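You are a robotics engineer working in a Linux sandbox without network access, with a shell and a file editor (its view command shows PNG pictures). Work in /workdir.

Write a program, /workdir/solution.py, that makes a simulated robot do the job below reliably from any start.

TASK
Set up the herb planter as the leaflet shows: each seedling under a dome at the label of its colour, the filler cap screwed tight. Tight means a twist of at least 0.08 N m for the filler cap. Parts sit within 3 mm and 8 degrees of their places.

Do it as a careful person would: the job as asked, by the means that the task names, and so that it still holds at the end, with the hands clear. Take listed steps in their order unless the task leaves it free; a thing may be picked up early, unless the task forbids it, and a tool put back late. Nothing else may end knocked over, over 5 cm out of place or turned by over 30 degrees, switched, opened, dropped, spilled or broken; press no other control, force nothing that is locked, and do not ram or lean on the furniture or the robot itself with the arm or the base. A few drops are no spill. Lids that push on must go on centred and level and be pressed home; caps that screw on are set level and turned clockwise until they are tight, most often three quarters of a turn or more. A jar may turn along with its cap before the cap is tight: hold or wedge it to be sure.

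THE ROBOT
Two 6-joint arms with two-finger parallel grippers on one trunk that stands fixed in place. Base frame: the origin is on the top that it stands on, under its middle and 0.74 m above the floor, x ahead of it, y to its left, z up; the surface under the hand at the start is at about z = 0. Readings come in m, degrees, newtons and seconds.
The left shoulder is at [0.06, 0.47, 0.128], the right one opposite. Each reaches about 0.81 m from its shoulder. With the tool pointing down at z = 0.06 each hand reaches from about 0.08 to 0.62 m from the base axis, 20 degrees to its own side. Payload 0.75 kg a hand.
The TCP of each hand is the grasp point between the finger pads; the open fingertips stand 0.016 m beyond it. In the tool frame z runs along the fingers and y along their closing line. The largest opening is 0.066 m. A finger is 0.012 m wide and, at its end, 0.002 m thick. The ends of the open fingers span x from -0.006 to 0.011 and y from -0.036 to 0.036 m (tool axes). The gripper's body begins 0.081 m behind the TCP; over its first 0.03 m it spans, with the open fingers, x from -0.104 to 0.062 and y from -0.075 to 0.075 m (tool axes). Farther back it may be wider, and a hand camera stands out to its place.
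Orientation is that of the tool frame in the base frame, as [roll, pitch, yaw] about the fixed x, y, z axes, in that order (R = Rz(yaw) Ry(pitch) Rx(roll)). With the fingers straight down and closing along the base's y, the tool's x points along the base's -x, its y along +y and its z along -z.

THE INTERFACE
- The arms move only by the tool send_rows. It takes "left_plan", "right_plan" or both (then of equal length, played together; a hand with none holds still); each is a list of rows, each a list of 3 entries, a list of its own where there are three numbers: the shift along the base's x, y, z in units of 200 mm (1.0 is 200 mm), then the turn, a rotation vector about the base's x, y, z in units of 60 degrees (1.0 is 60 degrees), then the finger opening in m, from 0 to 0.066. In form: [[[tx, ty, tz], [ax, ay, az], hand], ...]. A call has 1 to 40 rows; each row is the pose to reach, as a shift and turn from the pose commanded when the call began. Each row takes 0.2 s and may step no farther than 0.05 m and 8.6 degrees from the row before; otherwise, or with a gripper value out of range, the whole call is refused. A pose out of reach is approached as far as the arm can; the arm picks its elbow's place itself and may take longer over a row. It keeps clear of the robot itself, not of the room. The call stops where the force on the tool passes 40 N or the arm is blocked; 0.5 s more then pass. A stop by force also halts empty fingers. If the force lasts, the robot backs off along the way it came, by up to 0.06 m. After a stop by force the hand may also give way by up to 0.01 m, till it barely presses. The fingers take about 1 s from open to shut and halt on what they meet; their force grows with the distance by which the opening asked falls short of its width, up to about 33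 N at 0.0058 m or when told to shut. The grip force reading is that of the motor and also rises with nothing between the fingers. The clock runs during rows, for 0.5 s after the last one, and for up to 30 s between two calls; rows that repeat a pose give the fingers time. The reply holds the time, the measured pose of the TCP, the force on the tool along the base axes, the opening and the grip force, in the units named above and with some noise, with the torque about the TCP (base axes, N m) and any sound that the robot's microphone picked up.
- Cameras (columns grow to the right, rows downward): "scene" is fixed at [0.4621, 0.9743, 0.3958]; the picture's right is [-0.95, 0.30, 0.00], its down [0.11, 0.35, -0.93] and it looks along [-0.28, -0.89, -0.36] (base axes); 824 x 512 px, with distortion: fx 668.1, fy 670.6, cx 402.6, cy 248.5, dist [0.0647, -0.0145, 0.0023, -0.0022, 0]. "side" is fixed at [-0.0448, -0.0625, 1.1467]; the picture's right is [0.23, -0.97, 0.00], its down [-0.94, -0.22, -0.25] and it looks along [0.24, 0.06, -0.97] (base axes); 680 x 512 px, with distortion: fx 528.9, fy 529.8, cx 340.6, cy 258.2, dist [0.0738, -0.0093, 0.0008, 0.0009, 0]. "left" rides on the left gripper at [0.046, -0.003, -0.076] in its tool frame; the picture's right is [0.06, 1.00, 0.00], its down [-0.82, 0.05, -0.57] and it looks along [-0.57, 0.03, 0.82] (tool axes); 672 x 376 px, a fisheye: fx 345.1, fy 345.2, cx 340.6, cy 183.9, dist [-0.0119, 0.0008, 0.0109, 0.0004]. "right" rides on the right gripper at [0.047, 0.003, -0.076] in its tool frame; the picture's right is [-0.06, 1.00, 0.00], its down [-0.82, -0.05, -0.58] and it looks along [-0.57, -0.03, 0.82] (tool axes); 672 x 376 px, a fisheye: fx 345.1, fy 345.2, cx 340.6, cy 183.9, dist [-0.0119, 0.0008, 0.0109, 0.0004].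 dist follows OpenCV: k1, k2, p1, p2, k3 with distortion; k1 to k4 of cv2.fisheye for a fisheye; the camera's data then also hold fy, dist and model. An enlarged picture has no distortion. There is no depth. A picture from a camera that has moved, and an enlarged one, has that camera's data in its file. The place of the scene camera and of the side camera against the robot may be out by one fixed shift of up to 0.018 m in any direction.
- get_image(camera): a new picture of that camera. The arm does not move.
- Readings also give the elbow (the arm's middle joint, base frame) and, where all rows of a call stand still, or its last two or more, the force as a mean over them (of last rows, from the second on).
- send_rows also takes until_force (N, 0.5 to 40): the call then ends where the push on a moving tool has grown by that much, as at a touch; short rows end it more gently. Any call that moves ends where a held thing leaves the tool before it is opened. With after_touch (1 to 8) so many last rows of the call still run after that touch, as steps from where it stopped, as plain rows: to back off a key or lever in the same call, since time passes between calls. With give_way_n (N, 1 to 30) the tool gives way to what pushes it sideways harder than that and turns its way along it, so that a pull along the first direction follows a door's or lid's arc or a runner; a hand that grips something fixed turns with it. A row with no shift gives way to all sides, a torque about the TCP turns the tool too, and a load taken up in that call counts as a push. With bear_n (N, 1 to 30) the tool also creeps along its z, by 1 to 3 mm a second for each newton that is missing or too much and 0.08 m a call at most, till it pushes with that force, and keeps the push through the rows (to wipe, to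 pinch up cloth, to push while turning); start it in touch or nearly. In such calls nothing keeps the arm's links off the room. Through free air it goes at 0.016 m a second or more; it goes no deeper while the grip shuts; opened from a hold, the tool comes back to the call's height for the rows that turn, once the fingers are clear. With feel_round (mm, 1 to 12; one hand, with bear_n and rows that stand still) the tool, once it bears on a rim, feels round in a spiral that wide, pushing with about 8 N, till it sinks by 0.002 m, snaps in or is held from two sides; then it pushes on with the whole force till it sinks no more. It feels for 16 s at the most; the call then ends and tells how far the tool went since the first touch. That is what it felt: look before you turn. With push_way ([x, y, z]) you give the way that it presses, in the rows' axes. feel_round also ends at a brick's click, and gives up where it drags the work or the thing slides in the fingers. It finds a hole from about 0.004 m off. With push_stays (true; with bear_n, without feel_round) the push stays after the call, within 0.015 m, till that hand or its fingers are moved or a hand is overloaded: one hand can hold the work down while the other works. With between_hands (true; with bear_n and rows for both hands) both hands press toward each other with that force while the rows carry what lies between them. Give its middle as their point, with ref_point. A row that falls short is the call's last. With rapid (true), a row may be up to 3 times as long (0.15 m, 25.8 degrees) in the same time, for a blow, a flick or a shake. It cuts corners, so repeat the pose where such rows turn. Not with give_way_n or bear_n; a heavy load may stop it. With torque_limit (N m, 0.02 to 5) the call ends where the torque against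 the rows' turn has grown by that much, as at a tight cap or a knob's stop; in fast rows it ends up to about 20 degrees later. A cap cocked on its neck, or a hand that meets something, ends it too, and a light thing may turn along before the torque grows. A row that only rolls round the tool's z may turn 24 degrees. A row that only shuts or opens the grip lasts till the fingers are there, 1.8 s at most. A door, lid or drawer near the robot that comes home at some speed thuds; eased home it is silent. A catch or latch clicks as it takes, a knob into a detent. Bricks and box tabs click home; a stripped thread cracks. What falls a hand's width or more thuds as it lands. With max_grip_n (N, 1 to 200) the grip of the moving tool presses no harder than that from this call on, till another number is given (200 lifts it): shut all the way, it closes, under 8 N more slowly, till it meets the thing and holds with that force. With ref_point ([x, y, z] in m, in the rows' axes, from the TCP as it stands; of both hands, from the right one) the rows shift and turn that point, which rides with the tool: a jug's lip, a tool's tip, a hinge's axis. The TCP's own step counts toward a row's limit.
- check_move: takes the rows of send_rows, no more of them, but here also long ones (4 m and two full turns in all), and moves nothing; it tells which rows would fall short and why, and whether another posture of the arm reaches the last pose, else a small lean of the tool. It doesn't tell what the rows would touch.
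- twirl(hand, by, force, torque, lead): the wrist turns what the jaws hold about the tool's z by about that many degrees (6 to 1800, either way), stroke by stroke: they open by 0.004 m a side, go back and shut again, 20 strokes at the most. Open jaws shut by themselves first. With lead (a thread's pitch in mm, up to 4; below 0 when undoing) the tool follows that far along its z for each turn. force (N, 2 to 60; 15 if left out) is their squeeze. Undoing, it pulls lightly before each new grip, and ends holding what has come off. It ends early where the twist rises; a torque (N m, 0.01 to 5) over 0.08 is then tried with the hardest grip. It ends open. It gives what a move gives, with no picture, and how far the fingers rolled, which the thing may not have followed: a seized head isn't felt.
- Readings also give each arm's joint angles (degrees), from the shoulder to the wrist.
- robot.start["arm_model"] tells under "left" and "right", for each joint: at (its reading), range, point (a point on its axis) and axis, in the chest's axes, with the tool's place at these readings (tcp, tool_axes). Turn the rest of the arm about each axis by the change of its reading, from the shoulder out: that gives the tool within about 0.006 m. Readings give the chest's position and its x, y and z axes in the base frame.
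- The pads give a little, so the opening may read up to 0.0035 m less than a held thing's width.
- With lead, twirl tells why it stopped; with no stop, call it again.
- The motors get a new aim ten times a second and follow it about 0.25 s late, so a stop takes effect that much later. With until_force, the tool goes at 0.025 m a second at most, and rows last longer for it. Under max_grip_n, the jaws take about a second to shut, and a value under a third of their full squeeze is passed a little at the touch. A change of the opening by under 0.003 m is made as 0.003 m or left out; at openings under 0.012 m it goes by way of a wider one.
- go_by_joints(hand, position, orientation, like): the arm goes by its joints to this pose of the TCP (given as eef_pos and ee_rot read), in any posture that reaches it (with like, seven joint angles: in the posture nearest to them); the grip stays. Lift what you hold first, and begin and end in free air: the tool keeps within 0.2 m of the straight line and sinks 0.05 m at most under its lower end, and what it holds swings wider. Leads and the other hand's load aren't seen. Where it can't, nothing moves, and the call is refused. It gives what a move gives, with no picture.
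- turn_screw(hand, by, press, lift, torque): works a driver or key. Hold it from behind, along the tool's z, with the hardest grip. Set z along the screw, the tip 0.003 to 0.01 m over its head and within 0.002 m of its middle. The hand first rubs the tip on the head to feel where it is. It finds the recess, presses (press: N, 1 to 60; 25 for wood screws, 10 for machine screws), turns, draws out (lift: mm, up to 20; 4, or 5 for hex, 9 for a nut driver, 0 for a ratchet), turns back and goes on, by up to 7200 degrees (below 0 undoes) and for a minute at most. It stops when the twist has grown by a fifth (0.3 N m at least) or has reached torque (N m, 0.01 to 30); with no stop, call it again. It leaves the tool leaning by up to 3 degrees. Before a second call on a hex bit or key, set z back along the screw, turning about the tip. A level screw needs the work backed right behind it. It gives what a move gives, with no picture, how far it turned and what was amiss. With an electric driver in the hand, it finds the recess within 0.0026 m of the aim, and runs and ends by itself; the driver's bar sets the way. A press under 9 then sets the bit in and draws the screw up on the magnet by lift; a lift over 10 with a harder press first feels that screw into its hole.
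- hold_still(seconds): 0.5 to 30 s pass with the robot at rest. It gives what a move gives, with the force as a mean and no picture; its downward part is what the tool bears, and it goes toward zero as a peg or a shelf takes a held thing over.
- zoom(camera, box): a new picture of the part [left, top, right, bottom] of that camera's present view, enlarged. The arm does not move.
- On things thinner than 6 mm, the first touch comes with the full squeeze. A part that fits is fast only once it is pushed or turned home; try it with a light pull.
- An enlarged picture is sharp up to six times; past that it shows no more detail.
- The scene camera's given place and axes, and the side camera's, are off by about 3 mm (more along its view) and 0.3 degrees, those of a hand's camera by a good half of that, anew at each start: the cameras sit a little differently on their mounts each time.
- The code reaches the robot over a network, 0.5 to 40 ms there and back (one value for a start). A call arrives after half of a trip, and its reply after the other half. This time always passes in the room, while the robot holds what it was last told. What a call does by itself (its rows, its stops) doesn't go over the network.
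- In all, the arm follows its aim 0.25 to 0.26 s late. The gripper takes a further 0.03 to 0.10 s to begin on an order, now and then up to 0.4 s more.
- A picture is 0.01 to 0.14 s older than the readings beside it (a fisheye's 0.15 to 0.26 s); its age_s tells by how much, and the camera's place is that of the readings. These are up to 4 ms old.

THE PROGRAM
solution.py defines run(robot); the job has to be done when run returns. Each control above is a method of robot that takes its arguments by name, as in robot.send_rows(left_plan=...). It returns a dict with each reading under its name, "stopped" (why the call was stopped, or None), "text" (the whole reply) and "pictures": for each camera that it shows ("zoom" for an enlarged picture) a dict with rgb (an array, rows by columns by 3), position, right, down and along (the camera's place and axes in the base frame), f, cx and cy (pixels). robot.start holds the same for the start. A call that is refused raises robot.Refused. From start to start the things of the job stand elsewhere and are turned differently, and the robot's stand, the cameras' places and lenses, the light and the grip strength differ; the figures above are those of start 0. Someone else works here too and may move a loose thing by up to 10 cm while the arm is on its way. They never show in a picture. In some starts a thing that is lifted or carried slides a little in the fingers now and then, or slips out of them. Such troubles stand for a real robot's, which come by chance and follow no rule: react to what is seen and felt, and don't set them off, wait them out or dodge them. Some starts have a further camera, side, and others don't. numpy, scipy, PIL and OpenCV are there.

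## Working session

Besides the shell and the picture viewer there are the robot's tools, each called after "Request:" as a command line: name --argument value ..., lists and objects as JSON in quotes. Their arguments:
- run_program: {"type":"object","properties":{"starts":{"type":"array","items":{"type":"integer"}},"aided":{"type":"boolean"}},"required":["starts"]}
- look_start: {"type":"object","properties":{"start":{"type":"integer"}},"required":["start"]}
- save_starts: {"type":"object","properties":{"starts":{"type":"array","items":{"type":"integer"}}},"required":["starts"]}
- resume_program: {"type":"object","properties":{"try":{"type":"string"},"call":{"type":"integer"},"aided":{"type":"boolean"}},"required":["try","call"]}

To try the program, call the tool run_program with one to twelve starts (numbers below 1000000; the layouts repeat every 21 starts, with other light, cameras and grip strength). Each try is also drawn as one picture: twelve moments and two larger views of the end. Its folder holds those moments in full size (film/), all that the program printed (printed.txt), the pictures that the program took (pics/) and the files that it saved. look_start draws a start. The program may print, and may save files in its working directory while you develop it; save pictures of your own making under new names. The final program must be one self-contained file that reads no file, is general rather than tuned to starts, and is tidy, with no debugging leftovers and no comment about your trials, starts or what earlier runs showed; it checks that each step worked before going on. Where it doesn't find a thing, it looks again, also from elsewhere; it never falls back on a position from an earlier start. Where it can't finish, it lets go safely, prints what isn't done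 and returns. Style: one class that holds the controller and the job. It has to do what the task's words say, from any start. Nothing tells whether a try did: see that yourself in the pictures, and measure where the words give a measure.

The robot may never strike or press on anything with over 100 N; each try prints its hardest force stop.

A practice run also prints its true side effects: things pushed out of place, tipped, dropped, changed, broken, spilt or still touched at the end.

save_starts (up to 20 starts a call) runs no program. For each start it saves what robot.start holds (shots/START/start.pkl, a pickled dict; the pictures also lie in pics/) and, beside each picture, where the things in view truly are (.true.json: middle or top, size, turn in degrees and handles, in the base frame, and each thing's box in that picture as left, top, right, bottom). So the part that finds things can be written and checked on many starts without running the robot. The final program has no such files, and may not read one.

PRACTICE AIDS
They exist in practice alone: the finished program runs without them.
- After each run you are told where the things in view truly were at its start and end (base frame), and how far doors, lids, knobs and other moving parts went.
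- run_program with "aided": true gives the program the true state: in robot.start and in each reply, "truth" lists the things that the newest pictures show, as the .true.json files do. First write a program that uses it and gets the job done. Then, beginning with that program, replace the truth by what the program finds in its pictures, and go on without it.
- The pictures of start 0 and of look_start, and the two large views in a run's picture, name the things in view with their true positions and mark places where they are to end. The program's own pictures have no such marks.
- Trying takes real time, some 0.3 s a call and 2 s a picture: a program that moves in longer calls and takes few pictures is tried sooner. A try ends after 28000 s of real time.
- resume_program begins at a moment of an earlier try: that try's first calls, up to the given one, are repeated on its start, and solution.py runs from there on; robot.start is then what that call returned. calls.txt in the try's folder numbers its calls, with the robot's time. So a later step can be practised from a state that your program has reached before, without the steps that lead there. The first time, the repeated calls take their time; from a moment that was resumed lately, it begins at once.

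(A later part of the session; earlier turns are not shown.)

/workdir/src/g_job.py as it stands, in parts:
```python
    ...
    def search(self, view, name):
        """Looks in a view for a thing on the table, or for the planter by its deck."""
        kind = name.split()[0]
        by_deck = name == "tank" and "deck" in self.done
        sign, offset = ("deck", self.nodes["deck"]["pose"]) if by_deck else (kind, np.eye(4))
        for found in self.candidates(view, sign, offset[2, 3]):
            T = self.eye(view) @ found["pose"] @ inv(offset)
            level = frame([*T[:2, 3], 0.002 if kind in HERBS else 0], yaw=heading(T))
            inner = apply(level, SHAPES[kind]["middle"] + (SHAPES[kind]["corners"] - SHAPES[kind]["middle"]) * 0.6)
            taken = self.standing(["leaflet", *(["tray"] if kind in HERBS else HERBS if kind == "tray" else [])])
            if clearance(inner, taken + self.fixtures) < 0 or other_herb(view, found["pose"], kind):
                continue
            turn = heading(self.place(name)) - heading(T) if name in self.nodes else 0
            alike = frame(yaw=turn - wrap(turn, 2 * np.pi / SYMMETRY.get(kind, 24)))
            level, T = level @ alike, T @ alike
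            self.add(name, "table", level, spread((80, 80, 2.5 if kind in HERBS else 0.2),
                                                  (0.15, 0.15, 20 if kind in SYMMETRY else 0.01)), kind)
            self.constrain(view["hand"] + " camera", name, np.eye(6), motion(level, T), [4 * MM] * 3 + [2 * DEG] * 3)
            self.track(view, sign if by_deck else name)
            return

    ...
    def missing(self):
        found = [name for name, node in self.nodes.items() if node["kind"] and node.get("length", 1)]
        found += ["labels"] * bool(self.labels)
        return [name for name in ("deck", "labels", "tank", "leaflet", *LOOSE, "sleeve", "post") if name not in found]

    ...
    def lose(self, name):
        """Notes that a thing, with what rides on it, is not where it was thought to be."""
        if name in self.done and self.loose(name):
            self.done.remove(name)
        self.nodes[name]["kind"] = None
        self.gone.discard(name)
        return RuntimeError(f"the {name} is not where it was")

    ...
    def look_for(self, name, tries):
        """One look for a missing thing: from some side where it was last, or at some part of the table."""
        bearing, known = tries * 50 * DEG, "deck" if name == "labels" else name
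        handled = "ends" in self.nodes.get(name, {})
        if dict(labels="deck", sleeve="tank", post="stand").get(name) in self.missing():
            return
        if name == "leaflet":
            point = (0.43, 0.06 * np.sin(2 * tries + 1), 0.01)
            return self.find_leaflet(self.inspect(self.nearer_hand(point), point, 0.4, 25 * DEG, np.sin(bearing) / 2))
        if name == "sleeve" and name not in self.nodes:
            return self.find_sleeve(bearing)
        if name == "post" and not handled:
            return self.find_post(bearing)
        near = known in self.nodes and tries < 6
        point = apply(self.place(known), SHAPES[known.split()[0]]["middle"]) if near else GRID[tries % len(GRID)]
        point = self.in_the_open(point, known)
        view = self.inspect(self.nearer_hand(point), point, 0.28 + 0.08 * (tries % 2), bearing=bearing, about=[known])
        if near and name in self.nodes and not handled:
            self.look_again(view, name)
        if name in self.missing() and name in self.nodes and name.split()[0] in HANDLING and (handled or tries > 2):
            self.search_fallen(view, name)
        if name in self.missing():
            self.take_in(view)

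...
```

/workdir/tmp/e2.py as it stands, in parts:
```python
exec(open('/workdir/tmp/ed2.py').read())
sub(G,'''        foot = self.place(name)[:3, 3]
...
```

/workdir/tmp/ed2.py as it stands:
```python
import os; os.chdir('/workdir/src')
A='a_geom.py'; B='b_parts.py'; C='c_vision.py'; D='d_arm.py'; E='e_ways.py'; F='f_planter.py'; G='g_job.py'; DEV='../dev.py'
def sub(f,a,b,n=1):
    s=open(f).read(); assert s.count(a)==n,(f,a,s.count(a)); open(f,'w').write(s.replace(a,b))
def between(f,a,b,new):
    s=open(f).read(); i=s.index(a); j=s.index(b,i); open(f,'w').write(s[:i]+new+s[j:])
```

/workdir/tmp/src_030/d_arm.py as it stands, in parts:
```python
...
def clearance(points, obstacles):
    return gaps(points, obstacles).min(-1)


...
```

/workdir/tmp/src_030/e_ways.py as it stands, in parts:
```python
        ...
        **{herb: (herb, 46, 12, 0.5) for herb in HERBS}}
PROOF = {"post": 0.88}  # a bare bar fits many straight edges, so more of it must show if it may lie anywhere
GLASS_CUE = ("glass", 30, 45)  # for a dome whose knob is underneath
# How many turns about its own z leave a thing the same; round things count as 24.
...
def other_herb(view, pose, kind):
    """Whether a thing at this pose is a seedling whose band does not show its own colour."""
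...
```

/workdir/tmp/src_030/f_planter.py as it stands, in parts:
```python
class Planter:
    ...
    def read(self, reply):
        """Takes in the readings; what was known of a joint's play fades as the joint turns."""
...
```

```bash
cd /workdir && sed -n 300,560p src/f_planter.py; cat build.py
```

```text
        reply = self.send(hand, aims + [aims[-1], aims[-1], aims[-1] - way * friction * EASE_OFF], **options)
        if free and way.any():
            self.learn_leads(hand, reached - start, reached - self.arms[hand]["q"], way)
        return reply

    def travel(self, hand, goal):
        """Goes to a posture, over and round what is in the way."""
        corners, lacking = self.route(hand, goal, effort=120)
        if lacking > 0.5:
            raise RuntimeError(f"no free way for the {hand} arm")
        path, last = [], self.arms[hand]["q"]
        for corner in corners:
            turn = np.abs(corner - last)
            if turn.max() > 0.02 * DEG or corner is corners[-1]:
                steps = max(turn @ SWING / 0.05, np.sqrt(turn @ SWING / 0.005), turn.max() / (7 * DEG))
                path += [last + (corner - last) * share for share in eased(steps)]
                last = corner
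        self.follow(hand, path)

    def steer(self, hand, goal, free=True):
        """Takes the tool straight to a frame nearby."""
        start = self.place(hand)
        d = motion(start, goal)
        shares = eased(max(np.linalg.norm(d[:3]) / 0.012, np.linalg.norm(d[3:]) / (5 * DEG)))
        self.follow(hand, self.posture(hand, np.array([start @ step(d * share) for share in shares])), free)

    def settle(self, hand, goal, sideways, upward, tip=(0, 0, 0), free=True):
        """Steers to a frame till a point that rides on the tool is that near its place; returns what is missing."""
        before = 0
        for lenience in 1 + np.arange(6) / 4:
            self.steer(hand, goal, free)
            missing = apply(goal, tip) - apply(self.place(hand), tip)
            there = np.linalg.norm(missing[:2]) < sideways * lenience and abs(missing[2]) < upward * lenience
            blocked = not free and (missing[2] < -0.007 or max(missing[2], before) < -0.003)
            if there or blocked:
                break
            before = missing[2]
        return missing

    def grip(self, hand, opening, **options):
        """Opens or shuts the fingers, with the push taken off the joints."""
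        arm = self.arms[hand]
        arm["opening"] = float(opening)
        self.send(hand, [arm["q"] + self.leads(hand, arm["q"])[0]] * (4 if opening else 9), **options)

    def park(self, hand):
        home = self.posture(hand, frame([0.28, 0.44 * SIDE[hand], 0.3], tool_axes(0)))
        if np.abs(home - self.arms[hand]["q"]).max() > 8 * DEG:
            self.travel(hand, home)

    def make_way(self, hand):
        """Parks the other arm, and this one first if it bars that."""
        try:
            self.park(OTHER[hand])
        except RuntimeError:
            self.park(hand)
            self.park(OTHER[hand])

    # -------------------------------------------------------------- looking

    def look(self, hand, point=None, span=0.1):
        """A picture of the hand's camera; with a point, an enlarged one of that much around it."""
        arm = self.arms[hand]
        if point is None:
            picture = self.call("get_image", camera=hand)["pictures"][hand]
            gain = table_gain(picture["rgb"])
            arm["gain"] = arm["gain"] if gain is None else gain
        else:
            lens = self.robot.start["pictures"][hand]
            point, size = apply(inv(self.place(hand + " camera")), point), np.array(lens["rgb"].shape[1::-1])
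            half = np.clip(span / 2 * lens["f"] / np.linalg.norm(point), 45, 180)
            middle = np.clip(project(lens, point), half, size - half)
            box = [int(value) for value in (*(middle - half), *(middle + half))]
            picture = self.call("zoom", camera=hand, box=box)["pictures"]["zoom"]
        return dict(rgb=(picture["rgb"] * arm["gain"]).astype(np.float32), glare=250 * arm["gain"], maps={},
                    lens=picture, hand=hand, blur=1.0 if point is None else 1.5,
                    turn=inv(camera_frame(picture)) @ arm["tool"] @ arm["mount"])

    def eye(self, view):
        return self.place(view["hand"] + " camera") @ inv(view["turn"])

    def in_sight(self, view, things):
        """Of things (shape, place), those that a view may show, with their poses in its axes."""
        into, lens, near = inv(self.eye(view)), view["lens"], []
        field = np.hypot(lens["cx"], lens["cy"]) / lens["f"]
        for model, T in things:
            middle = apply(into @ T, model["middle"])
            distance, radius = np.linalg.norm(middle), model["radius"]
            if distance < radius or np.arccos(middle[2] / distance) < field + np.arcsin(radius / distance):
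                near.append((model, into @ T))
        return near

    def robot_shapes(self, view):
        return self.fixtures + self.arm_shapes(OTHER[view["hand"]]) + self.arm_shapes(view["hand"])[-2:]

    def measure(self, view, name, leeway):
        """Fits a thing in a view, allowing for that much more than is known of its place."""
        T, H = self.relation(view["hand"] + " camera", name)
        others = self.in_sight(view, self.standing([name]) + self.robot_shapes(view) + [(WALLS, np.eye(4))])
        known = H @ self.cov @ H.T
        found = fit(view, self.nodes[name]["shape"], view["turn"] @ T, known + leeway, others)
        if found is None or found["due"] < 14:
            return None
        soften = np.linalg.inv(np.eye(6) + 0.12 * found["info"] @ spread(0.15, 0.08)) * 0.12
        info, vector = soften @ found["info"], soften @ found["vector"]
        surprise = vector @ (np.linalg.solve(info + np.linalg.inv(spread(40, 30)), vector)
                             - np.linalg.solve(np.eye(6) + known @ info, known @ vector))
        return dict(found, info=info, vector=vector, surprise=surprise,
                    good=found["share"] > CUES[self.nodes[name]["kind"]][3])

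    def track(self, view, name, leeway=None):
        """Corrects a thing's place from a view: True if it is seen, False if it is not where it should show, and
        None if the view does not show that place. With leeway it may have moved by that much."""
        found = self.measure(view, name, spread(0.4, 0.3))
        if found and leeway is not None:
            farther = self.measure(view, name, leeway)
            if farther and farther["share"] > found["share"] + 0.08:
                found = farther
        if not found or not found["good"]:
            if found and found["share"] < 0.2 and found["shown"] > 0.7 and self.loose(name):
                self.gone.add(name)
            return found and False
        self.gone.discard(name)
        if found["surprise"] > 22:
            if leeway is None:
                return False
            self.loosen(name, leeway)
        self.observe(view["hand"] + " camera", name, found["info"], found["vector"])
        return True

    def find_tips(self, view):
        """Corrects the camera's place on the hand from the open fingertips."""
        T, H = self.relation(view["hand"] + " camera", view["hand"])
        found = fit(view, TIPS, view["turn"] @ T, H @ self.cov @ H.T + spread(0.3, 0.05))
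        if found and found["share"] > 0.75:
            soften = np.linalg.inv(np.eye(6) + 0.3 * found["info"] @ spread((0.3, 0.2, 0.5), 0.2)) * 0.3
            self.observe(view["hand"] + " camera", view["hand"], soften @ found["info"], soften @ found["vector"])

    def viewpoint(self, hand, point, distance, slant, bearing, about):
        """A posture from which the camera sees a point past all things but those that the look is about, as near
        to that distance, that slant from upright and that bearing as it can."""
        yaws, slants, distances = [a.ravel() for a in np.meshgrid(
            np.arange(24) * 15 * DEG, np.arange(-35, 76, 10) * DEG, distance * np.array([0.8, 1, 1.25, 1.6, 2.1]))]
        sights = np.stack([np.sin(slants) * np.cos(yaws), np.sin(slants) * np.sin(yaws), -np.cos(slants)], 1)
        eyes = point - sights * distances[:, None]
        tools = joint(2, yaws) @ joint(1, SIGHT - slants) @ frame(R=tool_axes(0))
        tools[:, :3, 3] = eyes - tools[:, :3, :3] @ self.nodes[hand + " camera"]["pose"][:3, 3]
        q = self.posture(hand, tools)
        cost = (strain(q) + 4 * np.log(distances / distance) ** 2 + ((np.abs(slants) - slant) / (25 * DEG)) ** 2
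                + 0.6 * np.abs(q - self.arms[hand]["q"]) @ SWING)
        if bearing is not None:
            cost += 2 * np.sin(yaws - bearing) ** 2
        order = np.argsort(cost)[:np.isfinite(cost).sum()]
        screens = self.standing(about) + self.fixtures + self.arm_shapes(OTHER[hand])
        for some in np.array_split(order, len(order) // 25 + 1) if len(order) else ():
            lines = eyes[some, None] + (point - eyes[some, None]) * np.linspace(0, 0.9, 30)[:, None]
            for k in some[(self.room(hand, q[some]).min(-1) > 0.03) & (clearance(lines, screens) > 0.008)][:4]:
                if self.route(hand, q[k])[1] < 0.2:
                    return q[k]
        raise RuntimeError("no place to look from")

    def inspect(self, hand, point, distance, slant=25 * DEG, bearing=None, about=()):
        """Goes to where the hand's camera sees a point, and takes a picture."""
        posture = self.viewpoint(hand, np.array(point, float), distance, slant, bearing, about)
        self.arms[hand]["opening"] = WIDE_OPEN
        self.travel(hand, posture)
        return self.look(hand)

    def nearer_hand(self, point):
        """The empty hand on a point's side, with the other arm out of its way."""
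        hand = min(HANDS, key=lambda hand: (bool(self.arms[hand]["holds"]), -SIDE[hand] * point[1]))
        self.make_way(hand)
        return hand

    # -------------------------------------------------------------- planning

    def shyness(self, hand, q):
        """A cost for postures that the robot, going by its readings, would find too near its body, and for those
        like one in which the present step has gone wrong."""
        tools = self.arms[hand]["shoulder"] @ links(q)[-1]
        cost = crowding(clearance(carried(tools, hand_points(WIDE_OPEN)), self.fixtures), 13 * MM, 25 * MM)
        for T in self.arms[hand]["mishaps"]:
            alike = np.exp(2 * (tools[:, :3, :3] * T[:3, :3]).sum((1, 2)) - 6)
            cost += 0.6 * alike * (np.linalg.norm(tools[:, :3, 3] - T[:3, 3], axis=1) < 0.12)
        return cost

    def grip_costs(self, hand, name, poses, careful, grips=None):
        """The cost of each grip (or of the one it has), and the best turn for it, on a part at each of these poses."""
        node, how = self.nodes[name], self.nodes[name]["how"]
        grips = grips or [dict(node["grip"], hold=inv(node["pose"]))]
        openings = np.array([grip["opening"] for grip in grips])
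        tools = poses[:, None, None] @ how["turns"] @ np.array([grip["hold"] for grip in grips])[:, None]
        costs, palm = np.full(tools.shape[:3], np.inf), tools[..., 2, :3] @ PALM["corners"].T + tools[..., 2, 3:]
        able = np.nonzero((palm.min(-1) > 5 * MM) & (np.abs(tools[..., 2, 1]) < 0.55))
        tools = tools[able]
        q, slant = self.posture(hand, tools), np.arccos(np.clip(-tools[:, 2, 2], -1, 1))
        cost = (strain(q) + 0.5 * strain(self.posture(hand, frame(UP * how["rise"]) @ tools)) + 0.1 * np.abs(q[:, 5])
                + (slant / (40 * DEG)) ** 2 + (slant / (60 * DEG)) ** 6
                + 0.3 * (tools[:, 2, 0] < -0.1) + (tools[:, 2, 1] / 0.25) ** 2)
        for k, pose in enumerate(poses) if careful else ():
            some, others = (able[0] == k) & np.isfinite(cost), self.bulk(name)
            if some.any():
                gape = tools[some, None, :3, 1] * openings[able[1][some], None, None] / 2
                fingers = np.hstack([carried(tools[some], finger["points"]) + side * gape
                                     for finger, side in zip(FINGERS, (1, -1))])
                forearms = self.body(hand, q[some])[1]
                rest = np.hstack([carried(tools[some], PALM["points"]), carried(forearms, LINK["points"])])
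                cost[some] += (crowding(headroom(fingers, others), 0.3 * MM, 6 * MM) + self.shyness(hand, q[some])
                               + crowding(headroom(rest, others + [(node["shape"], pose)]), 5 * MM, 25 * MM))
        costs[able] = cost
        return costs.min(-1), costs.argmin(-1)

    def free_spots(self, name, margin=0.02):
        """Poses on the table, that far from all else, where a part could be stood or, if it is tipped, laid."""
        node = self.nodes[name]
        shifts = np.array([frame([x, y, 0]) for x in np.arange(0.08, 0.58, 0.03) for y in np.arange(-0.45, 0.46, 0.03)])
        spots = (shifts[:, None] @ resting(node["kind"], 0, 15)).reshape(-1, 4, 4)
        if node["kind"] in FALLS and tilt(self.place(name)) > 20 * DEG:
            lying = (shifts[:, None] @ resting(node["kind"], FALLS[node["kind"]][1], 30)).reshape(-1, 4, 4)
            spots = np.vstack([spots, lying[::7]])
        points = node["shape"]["points"]
        points = points[np.unique((points / 0.025).round(), axis=0, return_index=True)[1]]
        return spots[clearance(carried(spots, points), self.bulk(name)) > margin]

    def plan(self, name, goal):
        """How to take a part to its goal, or else to a spot on the table that brings it nearer to that: cost, hand,
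        grip and that spot. A part that has fallen over may need two such stops."""
        node, tipped = self.nodes[name], tilt(self.place(name)) > 20 * DEG
        grips = node["how"]["grips"] + SPARE_GRIPS.get(node["kind"], []) * int(tipped)

        def costs(poses, careful):
            return np.stack([self.grip_costs(hand, name, poses, careful, grips) for hand in HANDS], 2)

        (here, onward), (turns, _) = costs(np.array([self.place(name), goal]), True)

        def way(cost, spot=None):
            side, k = np.unravel_index(cost.argmin(), cost.shape)
            hold = node["how"]["turns"][int(turns[side, k])] @ grips[k]["hold"]
            return dict(cost=cost.min(), hand=HANDS[side], grip=dict(grips[k], hold=hold), spot=spot)

        def by_way_of(spot_costs):
            return here + spot_costs + RELAY_COST + (spot_costs + onward).min((-2, -1), keepdims=True)

        best = way(here + onward)
        spots = self.free_spots(name) if best["cost"] > RELAY_COST + 1 else ()
        if len(spots):
            rough = np.concatenate([costs(some, False)[0] for some in np.array_split(spots, len(spots) // 200 + 1)])
            if tipped:
                onward = np.minimum(onward, rough[spots[:, 2, 2] > 0.99].min(0, initial=np.inf) + RELAY_COST + 1)
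            hopes = by_way_of(rough).min((1, 2))
            order = np.argsort(hopes)
            for k in (*order[:45], *order[spots[order, 2, 2] < 0.99][:25]):
                if hopes[k] < best["cost"] - 0.3:
                    option = way(by_way_of(costs(spots[k:k + 1], True)[0, 0]), spots[k])
                    best = option if option["cost"] < best["cost"] else best
        return best
import sys,glob,base64,zlib
s=''.join(open(f).read() for f in sorted(glob.glob('/workdir/src/[a-z]_*.py')))
if 'dev' in sys.argv:
    def before(a,b):
        global s
        assert s.count(a)==1,(a,s.count(a)); s=s.replace(a,b+a)
    before('        if max(contrasts) > max','        self.note("sleeve", contrasts)\n')
    before('        if np.max(shares) > max','        self.note("post", shares)\n')
    before('                if behind < (0.0038','                self.note("lower", name, height, behind + max(height, -0.001))\n')
    before('share=share, length=found.sum()','d=d, edges=edges, residual=target - J @ d, quality=quality, ')
    d=open('/workdir/dev.py').read()
    for a in sys.argv:
        if a.endswith('.pkl'): d=d.replace('RESUME=[','RESUME=[%r,'%base64.b64encode(zlib.compress(open(a,'rb').read())))
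        if a.startswith('until='): d=d.replace('UNTIL=None','UNTIL=%r'%a[6:])
        if a.startswith('{'): d=d.replace('SABOTAGE={}','SABOTAGE='+a)
    s+=d
open('/workdir/solution.py','w').write(s); compile(s,'solution.py','exec'); print(len(s.split('\n')),'lines')
```

```bash
cd /workdir && ls runs | sed 's/_start.*//' | sort | uniq -c | tail -12; for r in 022 030 031 034; do echo "== $r"; for d in runs/${r}_start*; do [ -f $d/printed.txt ] && grep -hE "^the |^no |^Not done" $d/printed.txt | sed -E 's/[0-9]$//; s/(cup|dome) [0-9]/\1/; s/basil|shiso|chive/herb/' ; done | sort | uniq -c | sort -rn; done
```

```text
      1 023
      1 024
      1 025
      1 026
      1 027
      1 028
      1 029
     12 030
      1 031
      1 032
      1 033
     12 034
== 022
      5 the post is not where it was
      3 the hood is not where it was
      3 no way to bring the post to its place
      2 the left arm was stopped: stopped in row 6 (left hand): the held thing left the tool; the commanded pose is now the measured one
      2 the cup is not where it was
      2 the cup is not in the grip
      2 no way to bring the cup to its place
      1 the yellow is not where it was
      1 the right arm was stopped: stopped in row 40 (right hand): the held thing left the tool; the commanded pose is now the measured one
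      1 the left arm was stopped: stopped in row 14 (left hand): the held thing left the tool; the commanded pose is now the measured one
      1 the left arm was stopped: out of reach
      1 the hood cannot be found
      1 the float cannot be set down from this grip
      1 the fingers met something at the deck
      1 the fingers met something at the cup 
      1 the dome is not where it was
      1 the deck does not go home
      1 the cap is not where it was
      1 no way to bring the float to its place
== 030
      3 the hood does not go home
      2 the dome is not where it was
      2 the cap is not where it was
      1 the tank is not where it was
      1 the post does not go home
      1 the hood cannot be set down from this grip
      1 the hood cannot be lined up with its seat
      1 the fingers met something at the deck
      1 the deck is not where it was
      1 the cup is not where it was
      1 Not done: hood
== 031
== 034
      2 the cup is not where it was
      2 the cap is not where it was
      1 the tank is not where it was
      1 the sleeve cannot be found
      1 the post does not go home
      1 the left arm was stopped: stopped in row 4 (left hand): the held thing left the tool; the commanded pose is now the measured one
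      1 the left arm was stopped: stopped in row 11 (left hand): the held thing left the tool; the commanded pose is now the measured one
      1 the dome is not where it was
      1 the deck does not go home
      1 Not done: float, deck, cap, cup, cup 2, cup 3, green, purple, yellow, dome 1, dome 2, dome 3, post, hood
```

```bash
cd /workdir && cat dev.py; cat show.sh; cat exp/stats.py | head -60
```

```text
# ================================================================== development wrapper (not in the final program)
import pickle, time, traceback, os, base64, zlib
np.set_printoptions(precision=2, suppress=True, linewidth=220, floatmode='fixed', sign=' ')
KIND={'planter tank':'tank','planter deck':'deck','level float':'float','planting cup':'cup','basil seedling':'green','shiso seedling':'purple','chive seedling':'yellow','seedling dome':'dome','lamp post':'post','lamp hood':'hood','filler cap':'cap','post holder':'stand','seedling holder':'tray'}
def truthT(t):
    T=frame([t['centre'][0],t['centre'][1],t['foot_top_z'][0]],yaw=t['yaw']*DEG)
    return T@frame([0,.0295,0]) if t['name']=='lamp hood' else T
RESUME=[]
UNTIL=None
SABOTAGE={}
class Dev(Planter):
    def __init__(s,robot):
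        s.n=0; s.t0=time.time(); s.f=open('dev.txt','w'); s.logf=open('log.pkl','wb'); s.truth=robot.start.get('truth') or []; s.time=0; s.im=None
        s.seen=[dict(t) for t in s.truth]; os.makedirs('v',exist_ok=True); s.keep('start',{},robot.start); s.resumed=bool(RESUME)
        if RESUME:
            s.__dict__.update(min((pickle.loads(zlib.decompress(base64.b64decode(x))) for x in RESUME),key=lambda d:sum(np.linalg.norm(d['arms'][h]['tool'][:3,3]-robot.start[h+'_eef_pos']) for h in HANDS))); s.robot=robot; s.resumed=True
            robot.start=dict(robot.start,pictures=s.lenses); s.shapes=dict(SHAPES,deck=deck_shape(s.labels or ()))
            for n,v in s.nodes.items(): v['shape']=s.shapes.get(n.split()[0]); v['how']=HANDLING.get(n.split()[0])
            s.fixtures=[(MAST,np.eye(4))]+[(ARM_BASE,frame(a['shoulder'][:3,3]*[1,1,0])) for a in s.arms.values()]
        else:
            s.lenses={h:dict(robot.start['pictures'][h],rgb=np.zeros(robot.start['pictures'][h]['rgb'].shape[:2],bool)) for h in HANDS}; super().__init__(robot)
    def keep(s,control,args,r):
        pickle.dump(dict(r,control=control,args=args,n=s.n,pictures={c:dict(p) for c,p in r.get('pictures',{}).items() if control in('start','get_image','zoom')}),s.logf); s.logf.flush()
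    def note(s,*a):
        print('%4d %5.0f %5.0f'%(s.n,s.time,time.time()-s.t0),*[('%.4f'%x if isinstance(x,float) else x) for x in a],file=s.f,flush=True)
    def call(s,control,**a):
        s.n+=1
        try: r=super().call(control,**a)
        except RuntimeError: s.n-=1; raise
        s.keep(control,a,r); s.time=r.get('t',s.time)
        if 'truth' in r: s.truth=r['truth']
        extra=[l for l in r['text'].split('\n') if l and 'joints allow' not in l and not l.startswith(('left_','right_','chest','t:'))]
        if control=='send_rows' and (r.get('stopped') or extra): s.note('REPLY',r.get('stopped'),extra)
        return r
    def flush_view(s):
        if s.im is not None: cv2.imwrite(s.im[0],s.im[1],[cv2.IMWRITE_JPEG_QUALITY,85])
        s.im=None
    def look(s,hand,*a,**k):
        s.flush_view(); v=super().look(hand,*a,**k); sc=2 if v['blur']==1 else 1
        s.im=['v/%04d.jpg'%s.n,cv2.resize(np.clip(v['rgb'][...,::-1]*1.2,0,255).astype(np.uint8),None,fx=sc,fy=sc,interpolation=cv2.INTER_CUBIC),sc]
        cv2.putText(s.im[1],'%d %s'%(s.n,hand),(5,20),0,.7,(0,255,255),2); s.note('look',hand,'zoom' if sc==1 else '','tcp',s.place(hand)[:3,3]*1e3); return v
    def measure(s,view,name,leeway):
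        r=super().measure(view,name,leeway); s.fits.append(r); return r
    fits=[]
    def true_of(s,name):
        kind=name.split()[0]; c=[t for t in s.truth if KIND.get(t['name'])==kind]
        if c: mid=apply(s.place(name),SHAPES[kind]['middle']); return min(c,key=lambda t:np.linalg.norm(mid-t['centre']))
    def true_error(s,name):
        kind=name.split()[0]; T=s.place(name); t=s.true_of(name)
        if not t: return ''
        e=(apply(T,SHAPES[kind]['middle'])-t['centre'])/MM
        return 'err %s tilt %.1f/%s'%(e,tilt(T)/DEG,t['tilt'])+(' yaw %.1f'%(wrap(heading(T)-t['yaw']*DEG,2*np.pi/SYMMETRY[kind])/DEG) if kind in SYMMETRY else '')
    def track(s,view,name,leeway=None):
        s.fits=[]; ok=super().track(view,name,leeway); rs=[r for r in s.fits if r]
        if rs:
            r=rs[-1] if len(rs)>1 and rs[-1]['share']>rs[0]['share']+.08 else rs[0]; sc=s.im[2] if s.im else 1
            for u,q,e in zip(project(view['lens'],apply(r['pose'],r['edges']['P'])),r['quality'],r['residual']) if s.im else ():
                cv2.circle(s.im[1],tuple(int(x) for x in np.round(((u+.5)*sc-.5)*8)),7,(0,255,0) if q>.25 and abs(e)<1.2*view['blur'] else (0,0,255) if q>.25 else (255,0,255),-1,shift=3)
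            s.note('   ',name.ljust(7),ok,'sh %.2f len %3d shown %.2f chi %4.1f'%(r['share'],r['length'],r['shown'],r['surprise']),'d',r['d'][:3]/MM,r['d'][3:]/DEG,s.true_error(name))
        elif leeway is not None: s.note('   ',name.ljust(7),ok)
        return ok
    def search(s,view,name):
        super().search(view,name)
        if name in s.things(): s.note('FOUND',name,s.place(name)[:3,3]/MM,s.true_error(name))
    def search_fallen(s,view,name):
        t=time.time(); s.note('FALLEN?',name); super().search_fallen(view,name)
        if name in s.things(): s.note('FOUND fallen',name,s.place(name)[:3,3]/MM,s.true_error(name))
    def pick(s,hand,name,hold):
        super().pick(hand,name,hold); rng=s.__dict__.setdefault('rng',np.random.default_rng(int(abs(s.arms['left']['mount'][:3].sum())*1e7)))
        if name not in s.__dict__.setdefault('spoilt',[]) and rng.random()<SABOTAGE.get(name.split()[0],0):
            s.spoilt.append(name); T=s.place(hand); w=rng.standard_normal(3)*[1,1,0]; goal=s.place('tank')[:3,3]; d=(goal-T[:3,3])*[1,1,0]
            shift=unit(d)*rng.choice([0,.03,.06,np.linalg.norm(d)],p=[.25,.3,.3,.15])+UP*rng.uniform(.01,.05)
            if np.linalg.norm(shift)>.1: shift[2]=max(0,.13-s.place(name)[2,3])
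            q=s.posture(hand,frame(T[:3,3]+shift,rot(unit(w)*rng.uniform(10,28)*DEG)@T[:3,:3]))
            if np.isfinite(strain(q)) and s.room(hand,q).min()>.004:
                s.travel(hand,q); s.note('SABOTAGE',name,s.place(name)[:3,3]/MM,'tilt %.0f'%(tilt(s.place(name))/DEG)); s.grip(hand,WIDE_OPEN); s.arms[hand]['opening']=0.
                raise RuntimeError('sabotage')
    def steer(s,hand,goal,free=True):
        super().steer(hand,goal,free); m=(goal-s.place(hand))[:3,3]; s.note('steer',hand,'free' if free else 'touch','miss',m/MM,'rot',motion(s.place(hand),goal)[3:]/DEG,'z %.1f'%(goal[2,3]/MM))
    def twist(s,hand,angle):
        q=s.arms[hand]['q'][5]; ok=super().twist(hand,angle); s.note('screw',(s.arms[hand]['q'][5]-q)/DEG,angle/DEG,ok,'z %.1f'%(s.nodes['cap']['pose'][2,3]/MM)); return ok
    def wiggle(s,hand,name,*a):
        s.note('WIGGLE',name,a[-1]); super().wiggle(hand,name,*a)
    def lower(s,hand,name,parent,home):
        s.note('OVER',name,parent,motion(s.place(parent)@home,s.place(name))/np.r_[[MM]*3,[DEG]*3],s.true_error(name),'|',s.true_error(parent) if parent!='table' else ''); return super().lower(hand,name,parent,home)
    def dropped(s,hand):
        name=s.arms[hand]['holds']; s.note('DROPPED',name,s.place(name)[:3,3]/MM); super().dropped(hand); s.note('DROPPED to',s.nodes[name]['parent'])
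    def travel(s,hand,goal):
        super().travel(hand,goal); s.note('travel',hand,'miss',(goal-s.arms[hand]['q'])/DEG,'q',s.arms[hand]['q']/DEG)
    def grip(s,hand,opening,**k):
        super().grip(hand,opening,**k); s.note('grip',hand,float(opening),'width %.1f'%(s.arms[hand]['width']/MM))
    def doubt(s,a,b):
        d=super().doubt(a,b); s.note('doubt',a,b,'%.2f'%(d[0]/MM)); return d
    def plan(s,name,goal):
        w=super().plan(name,goal); s.note('PLAN',name,w['hand'],'lean %.0f'%(np.arcsin(w['grip']['hold'][2,0])/DEG),'w %.0f z %.0f'%(w['grip']['width']/MM,w['grip']['point'][2]/MM),'cost %.1f'%w['cost'],None if w['spot'] is None else (w['spot'][:2,3].round(2).tolist(),round(tilt(w['spot'])/DEG))); return w
    def attempt(s,action,*a):
        def logged(*a):
            try: return action(*a)
            except RuntimeError as e: s.note('TROUBLE',e); raise
            except ValueError: s.note('TROUBLE BUG',traceback.format_exc()[-700:].replace('\n',' | ')); raise
        return super().attempt(logged,*a)
    def state(s):
        for h,a in s.arms.items(): s.note(h,'offsets',a['error'][:6]/DEG,'base',(s.place(h+' base')[:3,3]-a['shoulder'][:3,3])/MM,'mount',motion(a['mount'],s.nodes[h+' camera']['pose'])[:3]/MM)
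        for name in s.things():
            s.note('  =',name.ljust(7),s.nodes[name]['parent'].ljust(7),s.nodes[name]['pose'][:3,3]/MM,'yaw %.1f'%(heading(s.nodes[name]['pose'])/DEG),s.true_error(name) if name not in('leaflet','sleeve') else '')
    def save(s,tag):
        keep={k:v for k,v in s.__dict__.items() if k not in('robot','f','logf','im','fits','t0','shapes','fixtures')}
        keep['nodes']={k:dict(v,shape=None) for k,v in s.nodes.items()}
        pickle.dump(keep,open('state_%04d.pkl'%s.n,'wb')); s.note('STATE',tag,s.n)
    def survey(s):
        if not s.resumed: super().survey(); s.state(); s.note('MISSING',s.missing())
    def finish(s,name,parent,home):
        s.save('before '+name); ok=super().finish(name,parent,home)
        s.note('DONE' if ok else 'FAILED',name,*((motion(home,s.nodes[name]['pose'])[:3]/MM,motion(home,s.nodes[name]['pose'])[3:]/DEG,s.true_of(name)) if name in s.nodes else ()))
        if UNTIL in(name,'one'): raise SystemExit
        if not ok and SABOTAGE and name!='deck': s.__dict__.setdefault('skipped',[]).append(name); return True
        return ok
    def remaining(s):
        sk=s.__dict__.get('skipped',[]); return [x for x in super().remaining() if x[0] not in sk and x[1] not in sk]
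    def run(s):
        try: super().run()
        except SystemExit: pass
        except Exception:
            s.note(traceback.format_exc()); print(traceback.format_exc()[-600:])
        finally:
            s.flush_view(); s.state(); print('calls',s.n,'real %.0f'%(time.time()-s.t0))
def run(robot):
    Dev(robot).run()
#!/bin/bash
# show.sh RUN START from to [grep]
awk -v a=$3 -v b=$4 '$1>=a && $1<=b' runs/$1_start$2/dev.txt | grep -E "${5:-.}" | sed -E 's/\[ +/[/g; s/ +/ /g' | cut -c1-${W:-170}
# stats.py RUN : seats, lags, wiggles, doubts, misses of the vision
exec(open('/workdir/exp/rp.py').read())
import re,collections
C=lambda:collections.defaultdict(list)
L,F,D,Z,W,S,O=C(),C(),C(),C(),C(),C(),C(); kd=lambda n:'seed' if n in HERBS else n
num=lambda s:np.array([float(x) for x in re.findall(r'-?\d+\.\d+',s)])
for f in sorted(glob.glob(f'/workdir/runs/{sys.argv[1]}_start*/dev.txt')):
    k=f.split('start')[1].split('/')[0]
    for l in open(f):
        if m:=re.search(r'lower (\w+)(?: \d)? (\S+) (\S+)',l):
            h,r=float(m[2])*1e3,float(m[3])*1e3; (F if h<-2 else L)[kd(m[1])].append(r if h<-2 else r-h)
        if m:=re.search(r'doubt .*?(\w+)(?: \d)? (\d+\.\d+)$',l): D[kd(m[1])].append(float(m[2]))
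        if m:=re.search(r'WIGGLE (\w+)',l): W[kd(m[1])].append(k+':'+l[:4].strip())
        if m:=re.search(r'OVER (\w+)',l): O[kd(m[1])].append(1)
        if m:=re.search(r'DONE (\w+)(?: \d)? \[(.*?)\] \[(.*?)\]',l):
            d=np.r_[num(m[2])*MM,num(m[3])*DEG]; c=SHAPES[m[1]]['corners']
            Z[kd(m[1])].append([np.hypot(*d[:2])/MM,(apply(step(d),c)-c)[:,2].max()/MM,np.linalg.norm(d[3:5])/DEG])
        if m:=re.search(r'    (\w+)(?: \d)? +(True|False) sh (\S+) len +(\d+) shown (\S+)',l): S[kd(m[1])].append((m[2]=='True',float(m[3])))
for k in F:
    z=np.array(Z[k] or [[0,0,0]])
    print(k.ljust(5),len(O[k]),'lag',np.percentile(L[k] or [0],[50,90,100]).round(1),'end',np.percentile(F[k],[0,50,100]).round(1),'doubt',len(D[k]),np.percentile(D[k] or [0],[50,100]).round(2),'side %.1f'%z[:,0].max(),'proud',np.sort(z[:,1])[-3:].round(1),'tilt %.1f'%z[:,2].max(),'wig',*W[k])
print(' '.join('%s %d%%/%.2f'%(k,100*np.mean([a for a,b in v]),np.median([b for a,b in v])) for k,v in S.items()))
```

```bash
cd /workdir && cp -r src tmp/src_034 && python3 - <<'E'
exec(open('/workdir/tmp/ed2.py').read())
sub(E,'''PROOF = {"post": 0.88}  # a bare bar fits many straight edges, so more of it must show if it may lie anywhere
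''','''PROOF = {"post": 0.88, "tank": 0.8}  # plain shapes fit many straight edges, so more must show when they are sought
''')
sub(G,'''            if clearance(inner, taken + self.fixtures) < 0 or other_herb(view, found["pose"], kind):
                continue
''','''            weak = found["share"] < PROOF.get(sign, 0) and self.searches.get(name, 0) < 6
            if weak or clearance(inner, taken + self.fixtures) < 0 or other_herb(view, found["pose"], kind):
                continue
''')
sub(G,'''        if dict(labels="deck", sleeve="tank", post="stand").get(name) in self.missing():
            return
''','''        bearer = None if handled else dict(labels="deck", sleeve="tank", post="stand").get(name)
        if bearer in self.missing():
            return
        if bearer and tries % 4 == 3:
            raise self.lose(bearer)
''')
E
python3 exp/stats.py 034; python3 exp/stats.py 030
```

```text
float 11 lag [0.2 0.8 1.7] end [-0.9 -0.1  2. ] doubt 23 [0.36 0.49] side 1.0 proud [0.1 0.1 0.1] tilt 0.4 wig 122:113 122:114
deck  12 lag [-0.   1.2  2.9] end [-0.7  0.3  5.9] doubt 48 [0.85 1.17] side 0.6 proud [0.2 0.3 0.3] tilt 0.1 wig 104:138 104:139 104:162 118:138 123:114 127:112 129:106
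cap   14 lag [0.3 1.2 1.7] end [-0.5  0.3  3.7] doubt 22 [0.34 0.42] side 0.4 proud [-3.7 -3.6 -3.5] tilt 0.8 wig 128:173
cup   34 lag [-0.2  1.   2. ] end [-1.2 -0.1  1.3] doubt 66 [0.31 0.34] side 1.2 proud [0.4 0.4 0.8] tilt 0.7 wig
seed  38 lag [-0.2  1.4  2. ] end [-0.3  0.2  1.7] doubt 85 [0.41 1.43] side 1.2 proud [0.4 0.5 0.5] tilt 1.3 wig 122:334 122:335 128:320 128:321
dome  33 lag [0.2 1.1 2.9] end [-2.  -0.3  0.4] doubt 67 [0.42 0.58] side 1.6 proud [0.2 0.2 0.2] tilt 0.9 wig
post  13 lag [0.4 2.2 5.8] end [0.  0.6 1.4] doubt 42 [0.45 8.23] side 0.8 proud [0.2 0.3 0.4] tilt 0.4 wig 127:473 127:474
hood  16 lag [-0.6  0.6  1.8] end [-0.3  1.   1.5] doubt 34 [0.6  0.86] side 0.7 proud [0.8 0.9 0.9] tilt 1.9 wig 124:549
deck 98%/0.95 tank 92%/1.00 hood 96%/0.96 tray 99%/0.99 seed 99%/0.77 cup 94%/0.91 stand 98%/0.98 dome 94%/0.91 float 100%/0.96 cap 98%/0.97 post 97%/0.94 sleeve 100%/0.78
float 12 lag [0.  2.1 4.3] end [-0.5 -0.2  0.5] doubt 24 [0.35 0.45] side 0.9 proud [0.1 0.1 0.1] tilt 0.5 wig 109:70
deck  12 lag [0.  1.3 1.7] end [-0.4  0.1  4.4] doubt 46 [0.77 0.97] side 0.6 proud [0.2 0.3 0.3] tilt 0.1 wig 111:147 111:148 116:124
cap   16 lag [0.4 2.2 2.7] end [-0.3  0.3  3.7] doubt 24 [0.32 0.42] side 0.3 proud [-3.7 -3.7 -3.6] tilt 1.0 wig 114:131 115:146
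cup   36 lag [0.  1.4 2.8] end [-1.6  0.   0.7] doubt 72 [0.31 0.36] side 1.2 proud [0.3 0.3 0.4] tilt 0.5 wig
seed  41 lag [0.2 1.5 3.6] end [-0.3  0.2  1.7] doubt 88 [0.45 1.61] side 1.3 proud [0.3 0.4 0.4] tilt 1.0 wig 113:341 113:342
dome  36 lag [-0.1  1.4  1.7] end [-3.3 -0.4  0.4] doubt 73 [0.41 0.86] side 1.7 proud [0.3 0.3 0.3] tilt 0.6 wig
post  14 lag [0.6 4.3 8.4] end [-0.9  0.8  1.8] doubt 39 [0.41 2.84] side 0.6 proud [0.2 0.2 0.3] tilt 0.3 wig 106:436 111:473 111:474 112:428 112:429 113:442 113:445 116:474
hood  29 lag [ 4.2 12.  12.5] end [-0.4  1.1  2.3] doubt 70 [0.56 9.8 ] side 0.6 proud [0.6 0.6 0.8] tilt 1.7 wig 106:473 106:474 107:493 107:494 114:472 114:505 114:506 114:520 114:521 114:523 114:524 114:581 114:582 114:584 114:585 114:608 114:609 114:611 114:612 114:647 114:648 114:650 114:651 114:691 114:692 114:707 114:708 114:710 114:711 114:726 114:727 114:729 114:730
deck 98%/0.95 tank 99%/1.00 hood 95%/0.94 tray 98%/0.98 seed 98%/0.77 cup 94%/0.90 float 100%/0.96 stand 99%/0.98 cap 98%/0.95 dome 93%/0.90 post 86%/0.89 sleeve 100%/0.81
```

```bash
cd /workdir && grep -n "TROUBLE" runs/034_start121/dev.txt runs/034_start124/dev.txt runs/034_start104/dev.txt | cut -c1-200; W=190 ./show.sh 034 121 120 160 | head -70
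```

```text
runs/034_start121/dev.txt:296: 113   336   387 TROUBLE the cap is not where it was
runs/034_start121/dev.txt:384: 144   420   469 TROUBLE the tank is not where it was
runs/034_start124/dev.txt:550: 255   714   705 TROUBLE the cup 3 is not where it was
runs/034_start124/dev.txt:878: 390  1062  1034 TROUBLE the dome 2 is not where it was
runs/034_start124/dev.txt:907: 405  1150  1167 TROUBLE the dome 2 is not where it was
runs/034_start104/dev.txt:339: 141   435   503 TROUBLE the deck does not go home
runs/034_start104/dev.txt:406: 172   520   603 TROUBLE the cap is not where it was
 120 350 401 look right tcp [492.06 -285.14 36.89]
 120 350 401 cap True sh 0.96 len 75 shown 1.00 chi 0.5 d [-0.06 0.13 0.16] [0.06 -0.05 -0.00] 
 121 352 402 steer right touch miss [-0.82 0.07 -0.18] rot [-0.06 0.00 -0.13] z 20.1
 122 354 404 grip right 0.0000 width 32.5
 123 356 405 steer right free miss [0.09 0.16 0.30] rot [0.10 -0.11 -0.12] z 50.3
 125 366 412 travel right miss [-0.03 -0.17 -0.09 0.10 0.23 0.11] q [67.43 36.26 55.39 -5.54 84.74 -133.37]
 126 366 414 look right tcp [290.45 24.84 131.00]
 126 366 415 deck False sh 0.58 len 106 shown 0.24 chi 0.8 d [0.44 -0.36 0.04] [-0.18 -0.03 0.01] 
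 126 366 415 purple True sh 0.89 len 28 shown 0.44 chi 0.5 d [-0.22 0.39 0.04] [0.22 0.13 0.01] 
 126 366 416 cup 3 True sh 0.91 len 106 shown 0.83 chi 0.7 d [-0.34 0.21 -0.25] [-0.16 -0.02 0.01] 
 126 366 416 deck False sh 0.57 len 104 shown 0.24 chi 0.2 d [0.59 -0.17 0.06] [-0.18 -0.04 -0.01] 
 126 366 416 purple True sh 0.90 len 28 shown 0.44 chi 0.5 d [-0.34 0.83 -0.48] [0.24 0.16 -0.02] 
 126 366 416 cup 3 True sh 0.91 len 105 shown 0.83 chi 0.1 d [-0.13 0.04 -0.19] [-0.13 0.01 -0.01] 
 126 366 417 deck False sh 0.58 len 106 shown 0.24 chi 0.2 d [0.91 -0.14 0.15] [-0.23 -0.24 0.14] 
 126 366 417 purple True sh 0.89 len 28 shown 0.44 chi 0.4 d [-0.84 1.62 -1.10] [0.26 0.17 -0.01] 
 126 366 417 cup 3 True sh 0.91 len 105 shown 0.83 chi 0.1 d [0.20 -0.45 0.36] [-0.16 -0.04 -0.02] 
 126 366 417 cap True sh 0.95 len 83 shown 0.94 chi 4.6 d [-0.53 -0.18 -0.33] [2.47 -0.59 -0.05] 
 127 376 423 travel left miss [0.06 -0.31 0.50 0.05 -0.13 0.12] q [-34.74 28.34 70.76 -43.50 93.86 102.71]
 128 376 426 look left tcp [364.02 90.60 175.85]
 128 376 427 deck True sh 0.75 len 158 shown 0.51 chi 0.1 d [1.14 0.20 0.26] [0.04 -0.07 -0.01] 
 128 376 427 tank True sh 1.00 len 27 shown 0.26 chi 0.3 d [0.09 -0.43 -0.01] [0.00 0.03 0.15] 
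 128 376 428 cup 2 True sh 0.90 len 55 shown 0.88 chi 1.7 d [-0.07 -0.74 -0.49] [-0.02 -0.54 0.05] 
 128 376 429 cap True sh 0.97 len 35 shown 0.78 chi 0.4 d [-0.17 -0.06 -0.14] [0.32 0.78 -0.00] 
 129 376 432 look left zoom tcp [364.13 90.73 175.76]
 129 376 432 deck True sh 0.90 len 341 shown 0.43 chi 3.3 d [-0.03 0.71 0.62] [-0.01 -0.01 0.13] 
 129 376 432 tank True sh 1.00 len 18 shown 0.07 chi 0.1 d [0.00 -0.08 0.02] [0.01 0.02 0.06] 
 129 376 432 cap True sh 0.95 len 73 shown 0.76 chi 5.5 d [0.18 0.24 0.45] [-0.70 0.92 0.01] 
 130 386 438 travel left miss [-0.05 0.03 -0.06 -0.10 0.01 0.13] q [-7.69 -24.29 100.45 0.78 106.80 -8.75]
 131 388 440 steer right free miss [-0.05 0.02 -0.83] rot [-0.15 -0.04 0.06] z 118.0
 132 388 442 look right tcp [290.78 23.18 118.87]
 132 388 442 deck True sh 0.76 len 147 shown 0.24 chi 0.7 d [-0.10 0.22 0.24] [-0.12 0.04 -0.04] 
 132 388 443 tank True sh 1.00 len 36 shown 0.17 chi 1.2 d [-0.03 0.58 0.06] [0.05 0.00 0.06] 
 132 388 443 purple True sh 0.94 len 16 shown 0.24 chi 0.4 d [0.30 0.28 0.24] [0.02 0.03 -0.04] 
 132 388 444 cup 3 True sh 0.89 len 106 shown 0.81 chi 0.9 d [0.22 -0.02 -0.29] [-0.13 0.00 -0.01] 
 132 388 444 cap True sh 0.93 len 79 shown 0.94 chi 2.6 d [-0.15 0.10 -0.38] [0.38 -0.40 0.00] 
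 132 388 444 doubt deck cap 0.30
 132 388 444 doubt deck cap 0.30
 133 390 446 steer right free miss [0.31 0.29 -0.19] rot [-0.02 -0.02 -0.21] z 112.1
 133 390 446 OVER cap deck [0.33 -0.26 9.19 -0.00 0.05 -0.20] | 
 134 392 447 steer right touch miss [0.21 0.37 0.45] rot [-0.06 -0.03 0.10] z 106.1
 134 392 447 lower cap 0.0030 0.0026
 135 393 449 steer right touch miss [0.11 -0.17 -3.39] rot [-0.16 -0.23 0.10] z 100.1
 135 393 449 lower cap -0.0030 0.0004
 136 394 449 grip right 0.0532 width 53.5
 137 396 451 steer right free miss [0.47 -0.32 -1.18] rot [-0.13 0.07 0.15] z 137.0
 138 398 451 grip right 0.0660 width 65.5
 139 398 453 look right tcp [290.50 23.89 138.24]
 139 398 453 deck True sh 0.73 len 229 shown 0.46 chi 0.5 d [0.02 -0.19 -0.10] [-0.18 0.10 0.04] 
 139 398 454 purple True sh 0.93 len 37 shown 0.56 chi 0.4 d [-0.13 0.22 -0.04] [0.11 0.23 -0.00] 
 139 398 454 cup 3 True sh 0.88 len 96 shown 0.80 chi 0.1 d [0.08 -0.04 -0.10] [-0.07 -0.06 0.00] 
 139 398 455 cap True sh 0.98 len 65 shown 1.00 chi 0.2 d [0.07 0.26 0.33] [0.06 -0.12 -0.01] 
 141 410 460 travel right miss [0.05 0.17 -0.18 -0.00 0.14 -0.01] q [7.85 -25.05 101.11 0.30 105.31 7.93]
 143 420 465 travel left miss [0.03 0.03 0.09 0.04 0.16 -0.22] q [-62.23 30.25 63.33 0.46 88.97 -154.17]
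 144 420 467 look left tcp [294.79 24.30 137.89]
 144 420 467 deck False sh 0.60 len 108 shown 0.20 chi 0.9 d [-0.33 -0.57 0.14] [-0.08 -0.07 0.01] 
 144 420 467 tray True sh 1.00 len 57 shown 0.52 chi 0.3 d [0.11 0.00 0.19] [-0.01 -0.14 -0.04] 
 144 420 467 purple True sh 0.83 len 44 shown 1.00 chi 0.6 d [0.01 0.33 0.02] [0.26 0.09 -0.01] 
 144 420 467 cup 1 False sh 0.52 len 10 shown 0.27 chi 0.2 d [0.11 0.21 0.23] [0.01 0.03 -0.01] 
 144 420 467 yellow True sh 0.81 len 29 shown 0.59 chi 0.8 d [-0.09 0.16 0.51] [0.15 -0.04 0.00] 
 144 420 467 green True sh 0.74 len 29 shown 0.52 chi 0.8 d [-0.48 -0.25 0.46] [-0.11 -0.06 -0.00] 
 144 420 467 cup 3 True sh 0.89 len 91 shown 0.88 chi 0.2 d [-0.10 -0.11 0.10] [0.05 -0.01 -0.00] 
 144 420 467 deck False sh 0.60 len 108 shown 0.20 chi 0.1 d [-0.22 -0.41 0.18] [-0.07 -0.12 0.03] 
 144 420 467 tray True sh 1.00 len 57 shown 0.52 chi 0.1 d [-0.09 -0.01 0.05] [-0.01 -0.07 -0.03] 
 144 420 468 purple True sh 0.83 len 44 shown 1.00 chi 0.6 d [-0.08 0.59 -0.21] [0.34 0.08 -0.00] 
 144 420 468 cup 1 False sh 0.51 len 10 shown 0.27 chi 0.1 d [0.06 0.23 0.16] [0.04 0.02 -0.01] 
 144 420 468 yellow True sh 0.81 len 29 shown 0.59 chi 0.6 d [-0.03 0.08 0.35] [0.17 -0.06 0.00] 
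 144 420 468 green True sh 0.78 len 31 shown 0.52 chi 0.5 d [-0.33 -0.64 0.70] [-0.18 -0.05 -0.03] 
 144 420 468 cup 3 True sh 0.90 len 91 shown 0.88 chi 0.0 d [-0.03 -0.10 0.07] [0.04 0.01 -0.01] 
 144 420 468 deck False sh 0.60 len 108 shown 0.20 chi 0.1 d [-0.28 -0.21 0.24] [-0.11 -0.18 0.07] 
 144 420 468 tray True sh 1.00 len 57 shown 0.52 chi 0.0 d [-0.12 0.02 0.06] [-0.01 -0.03 -0.01] 
```

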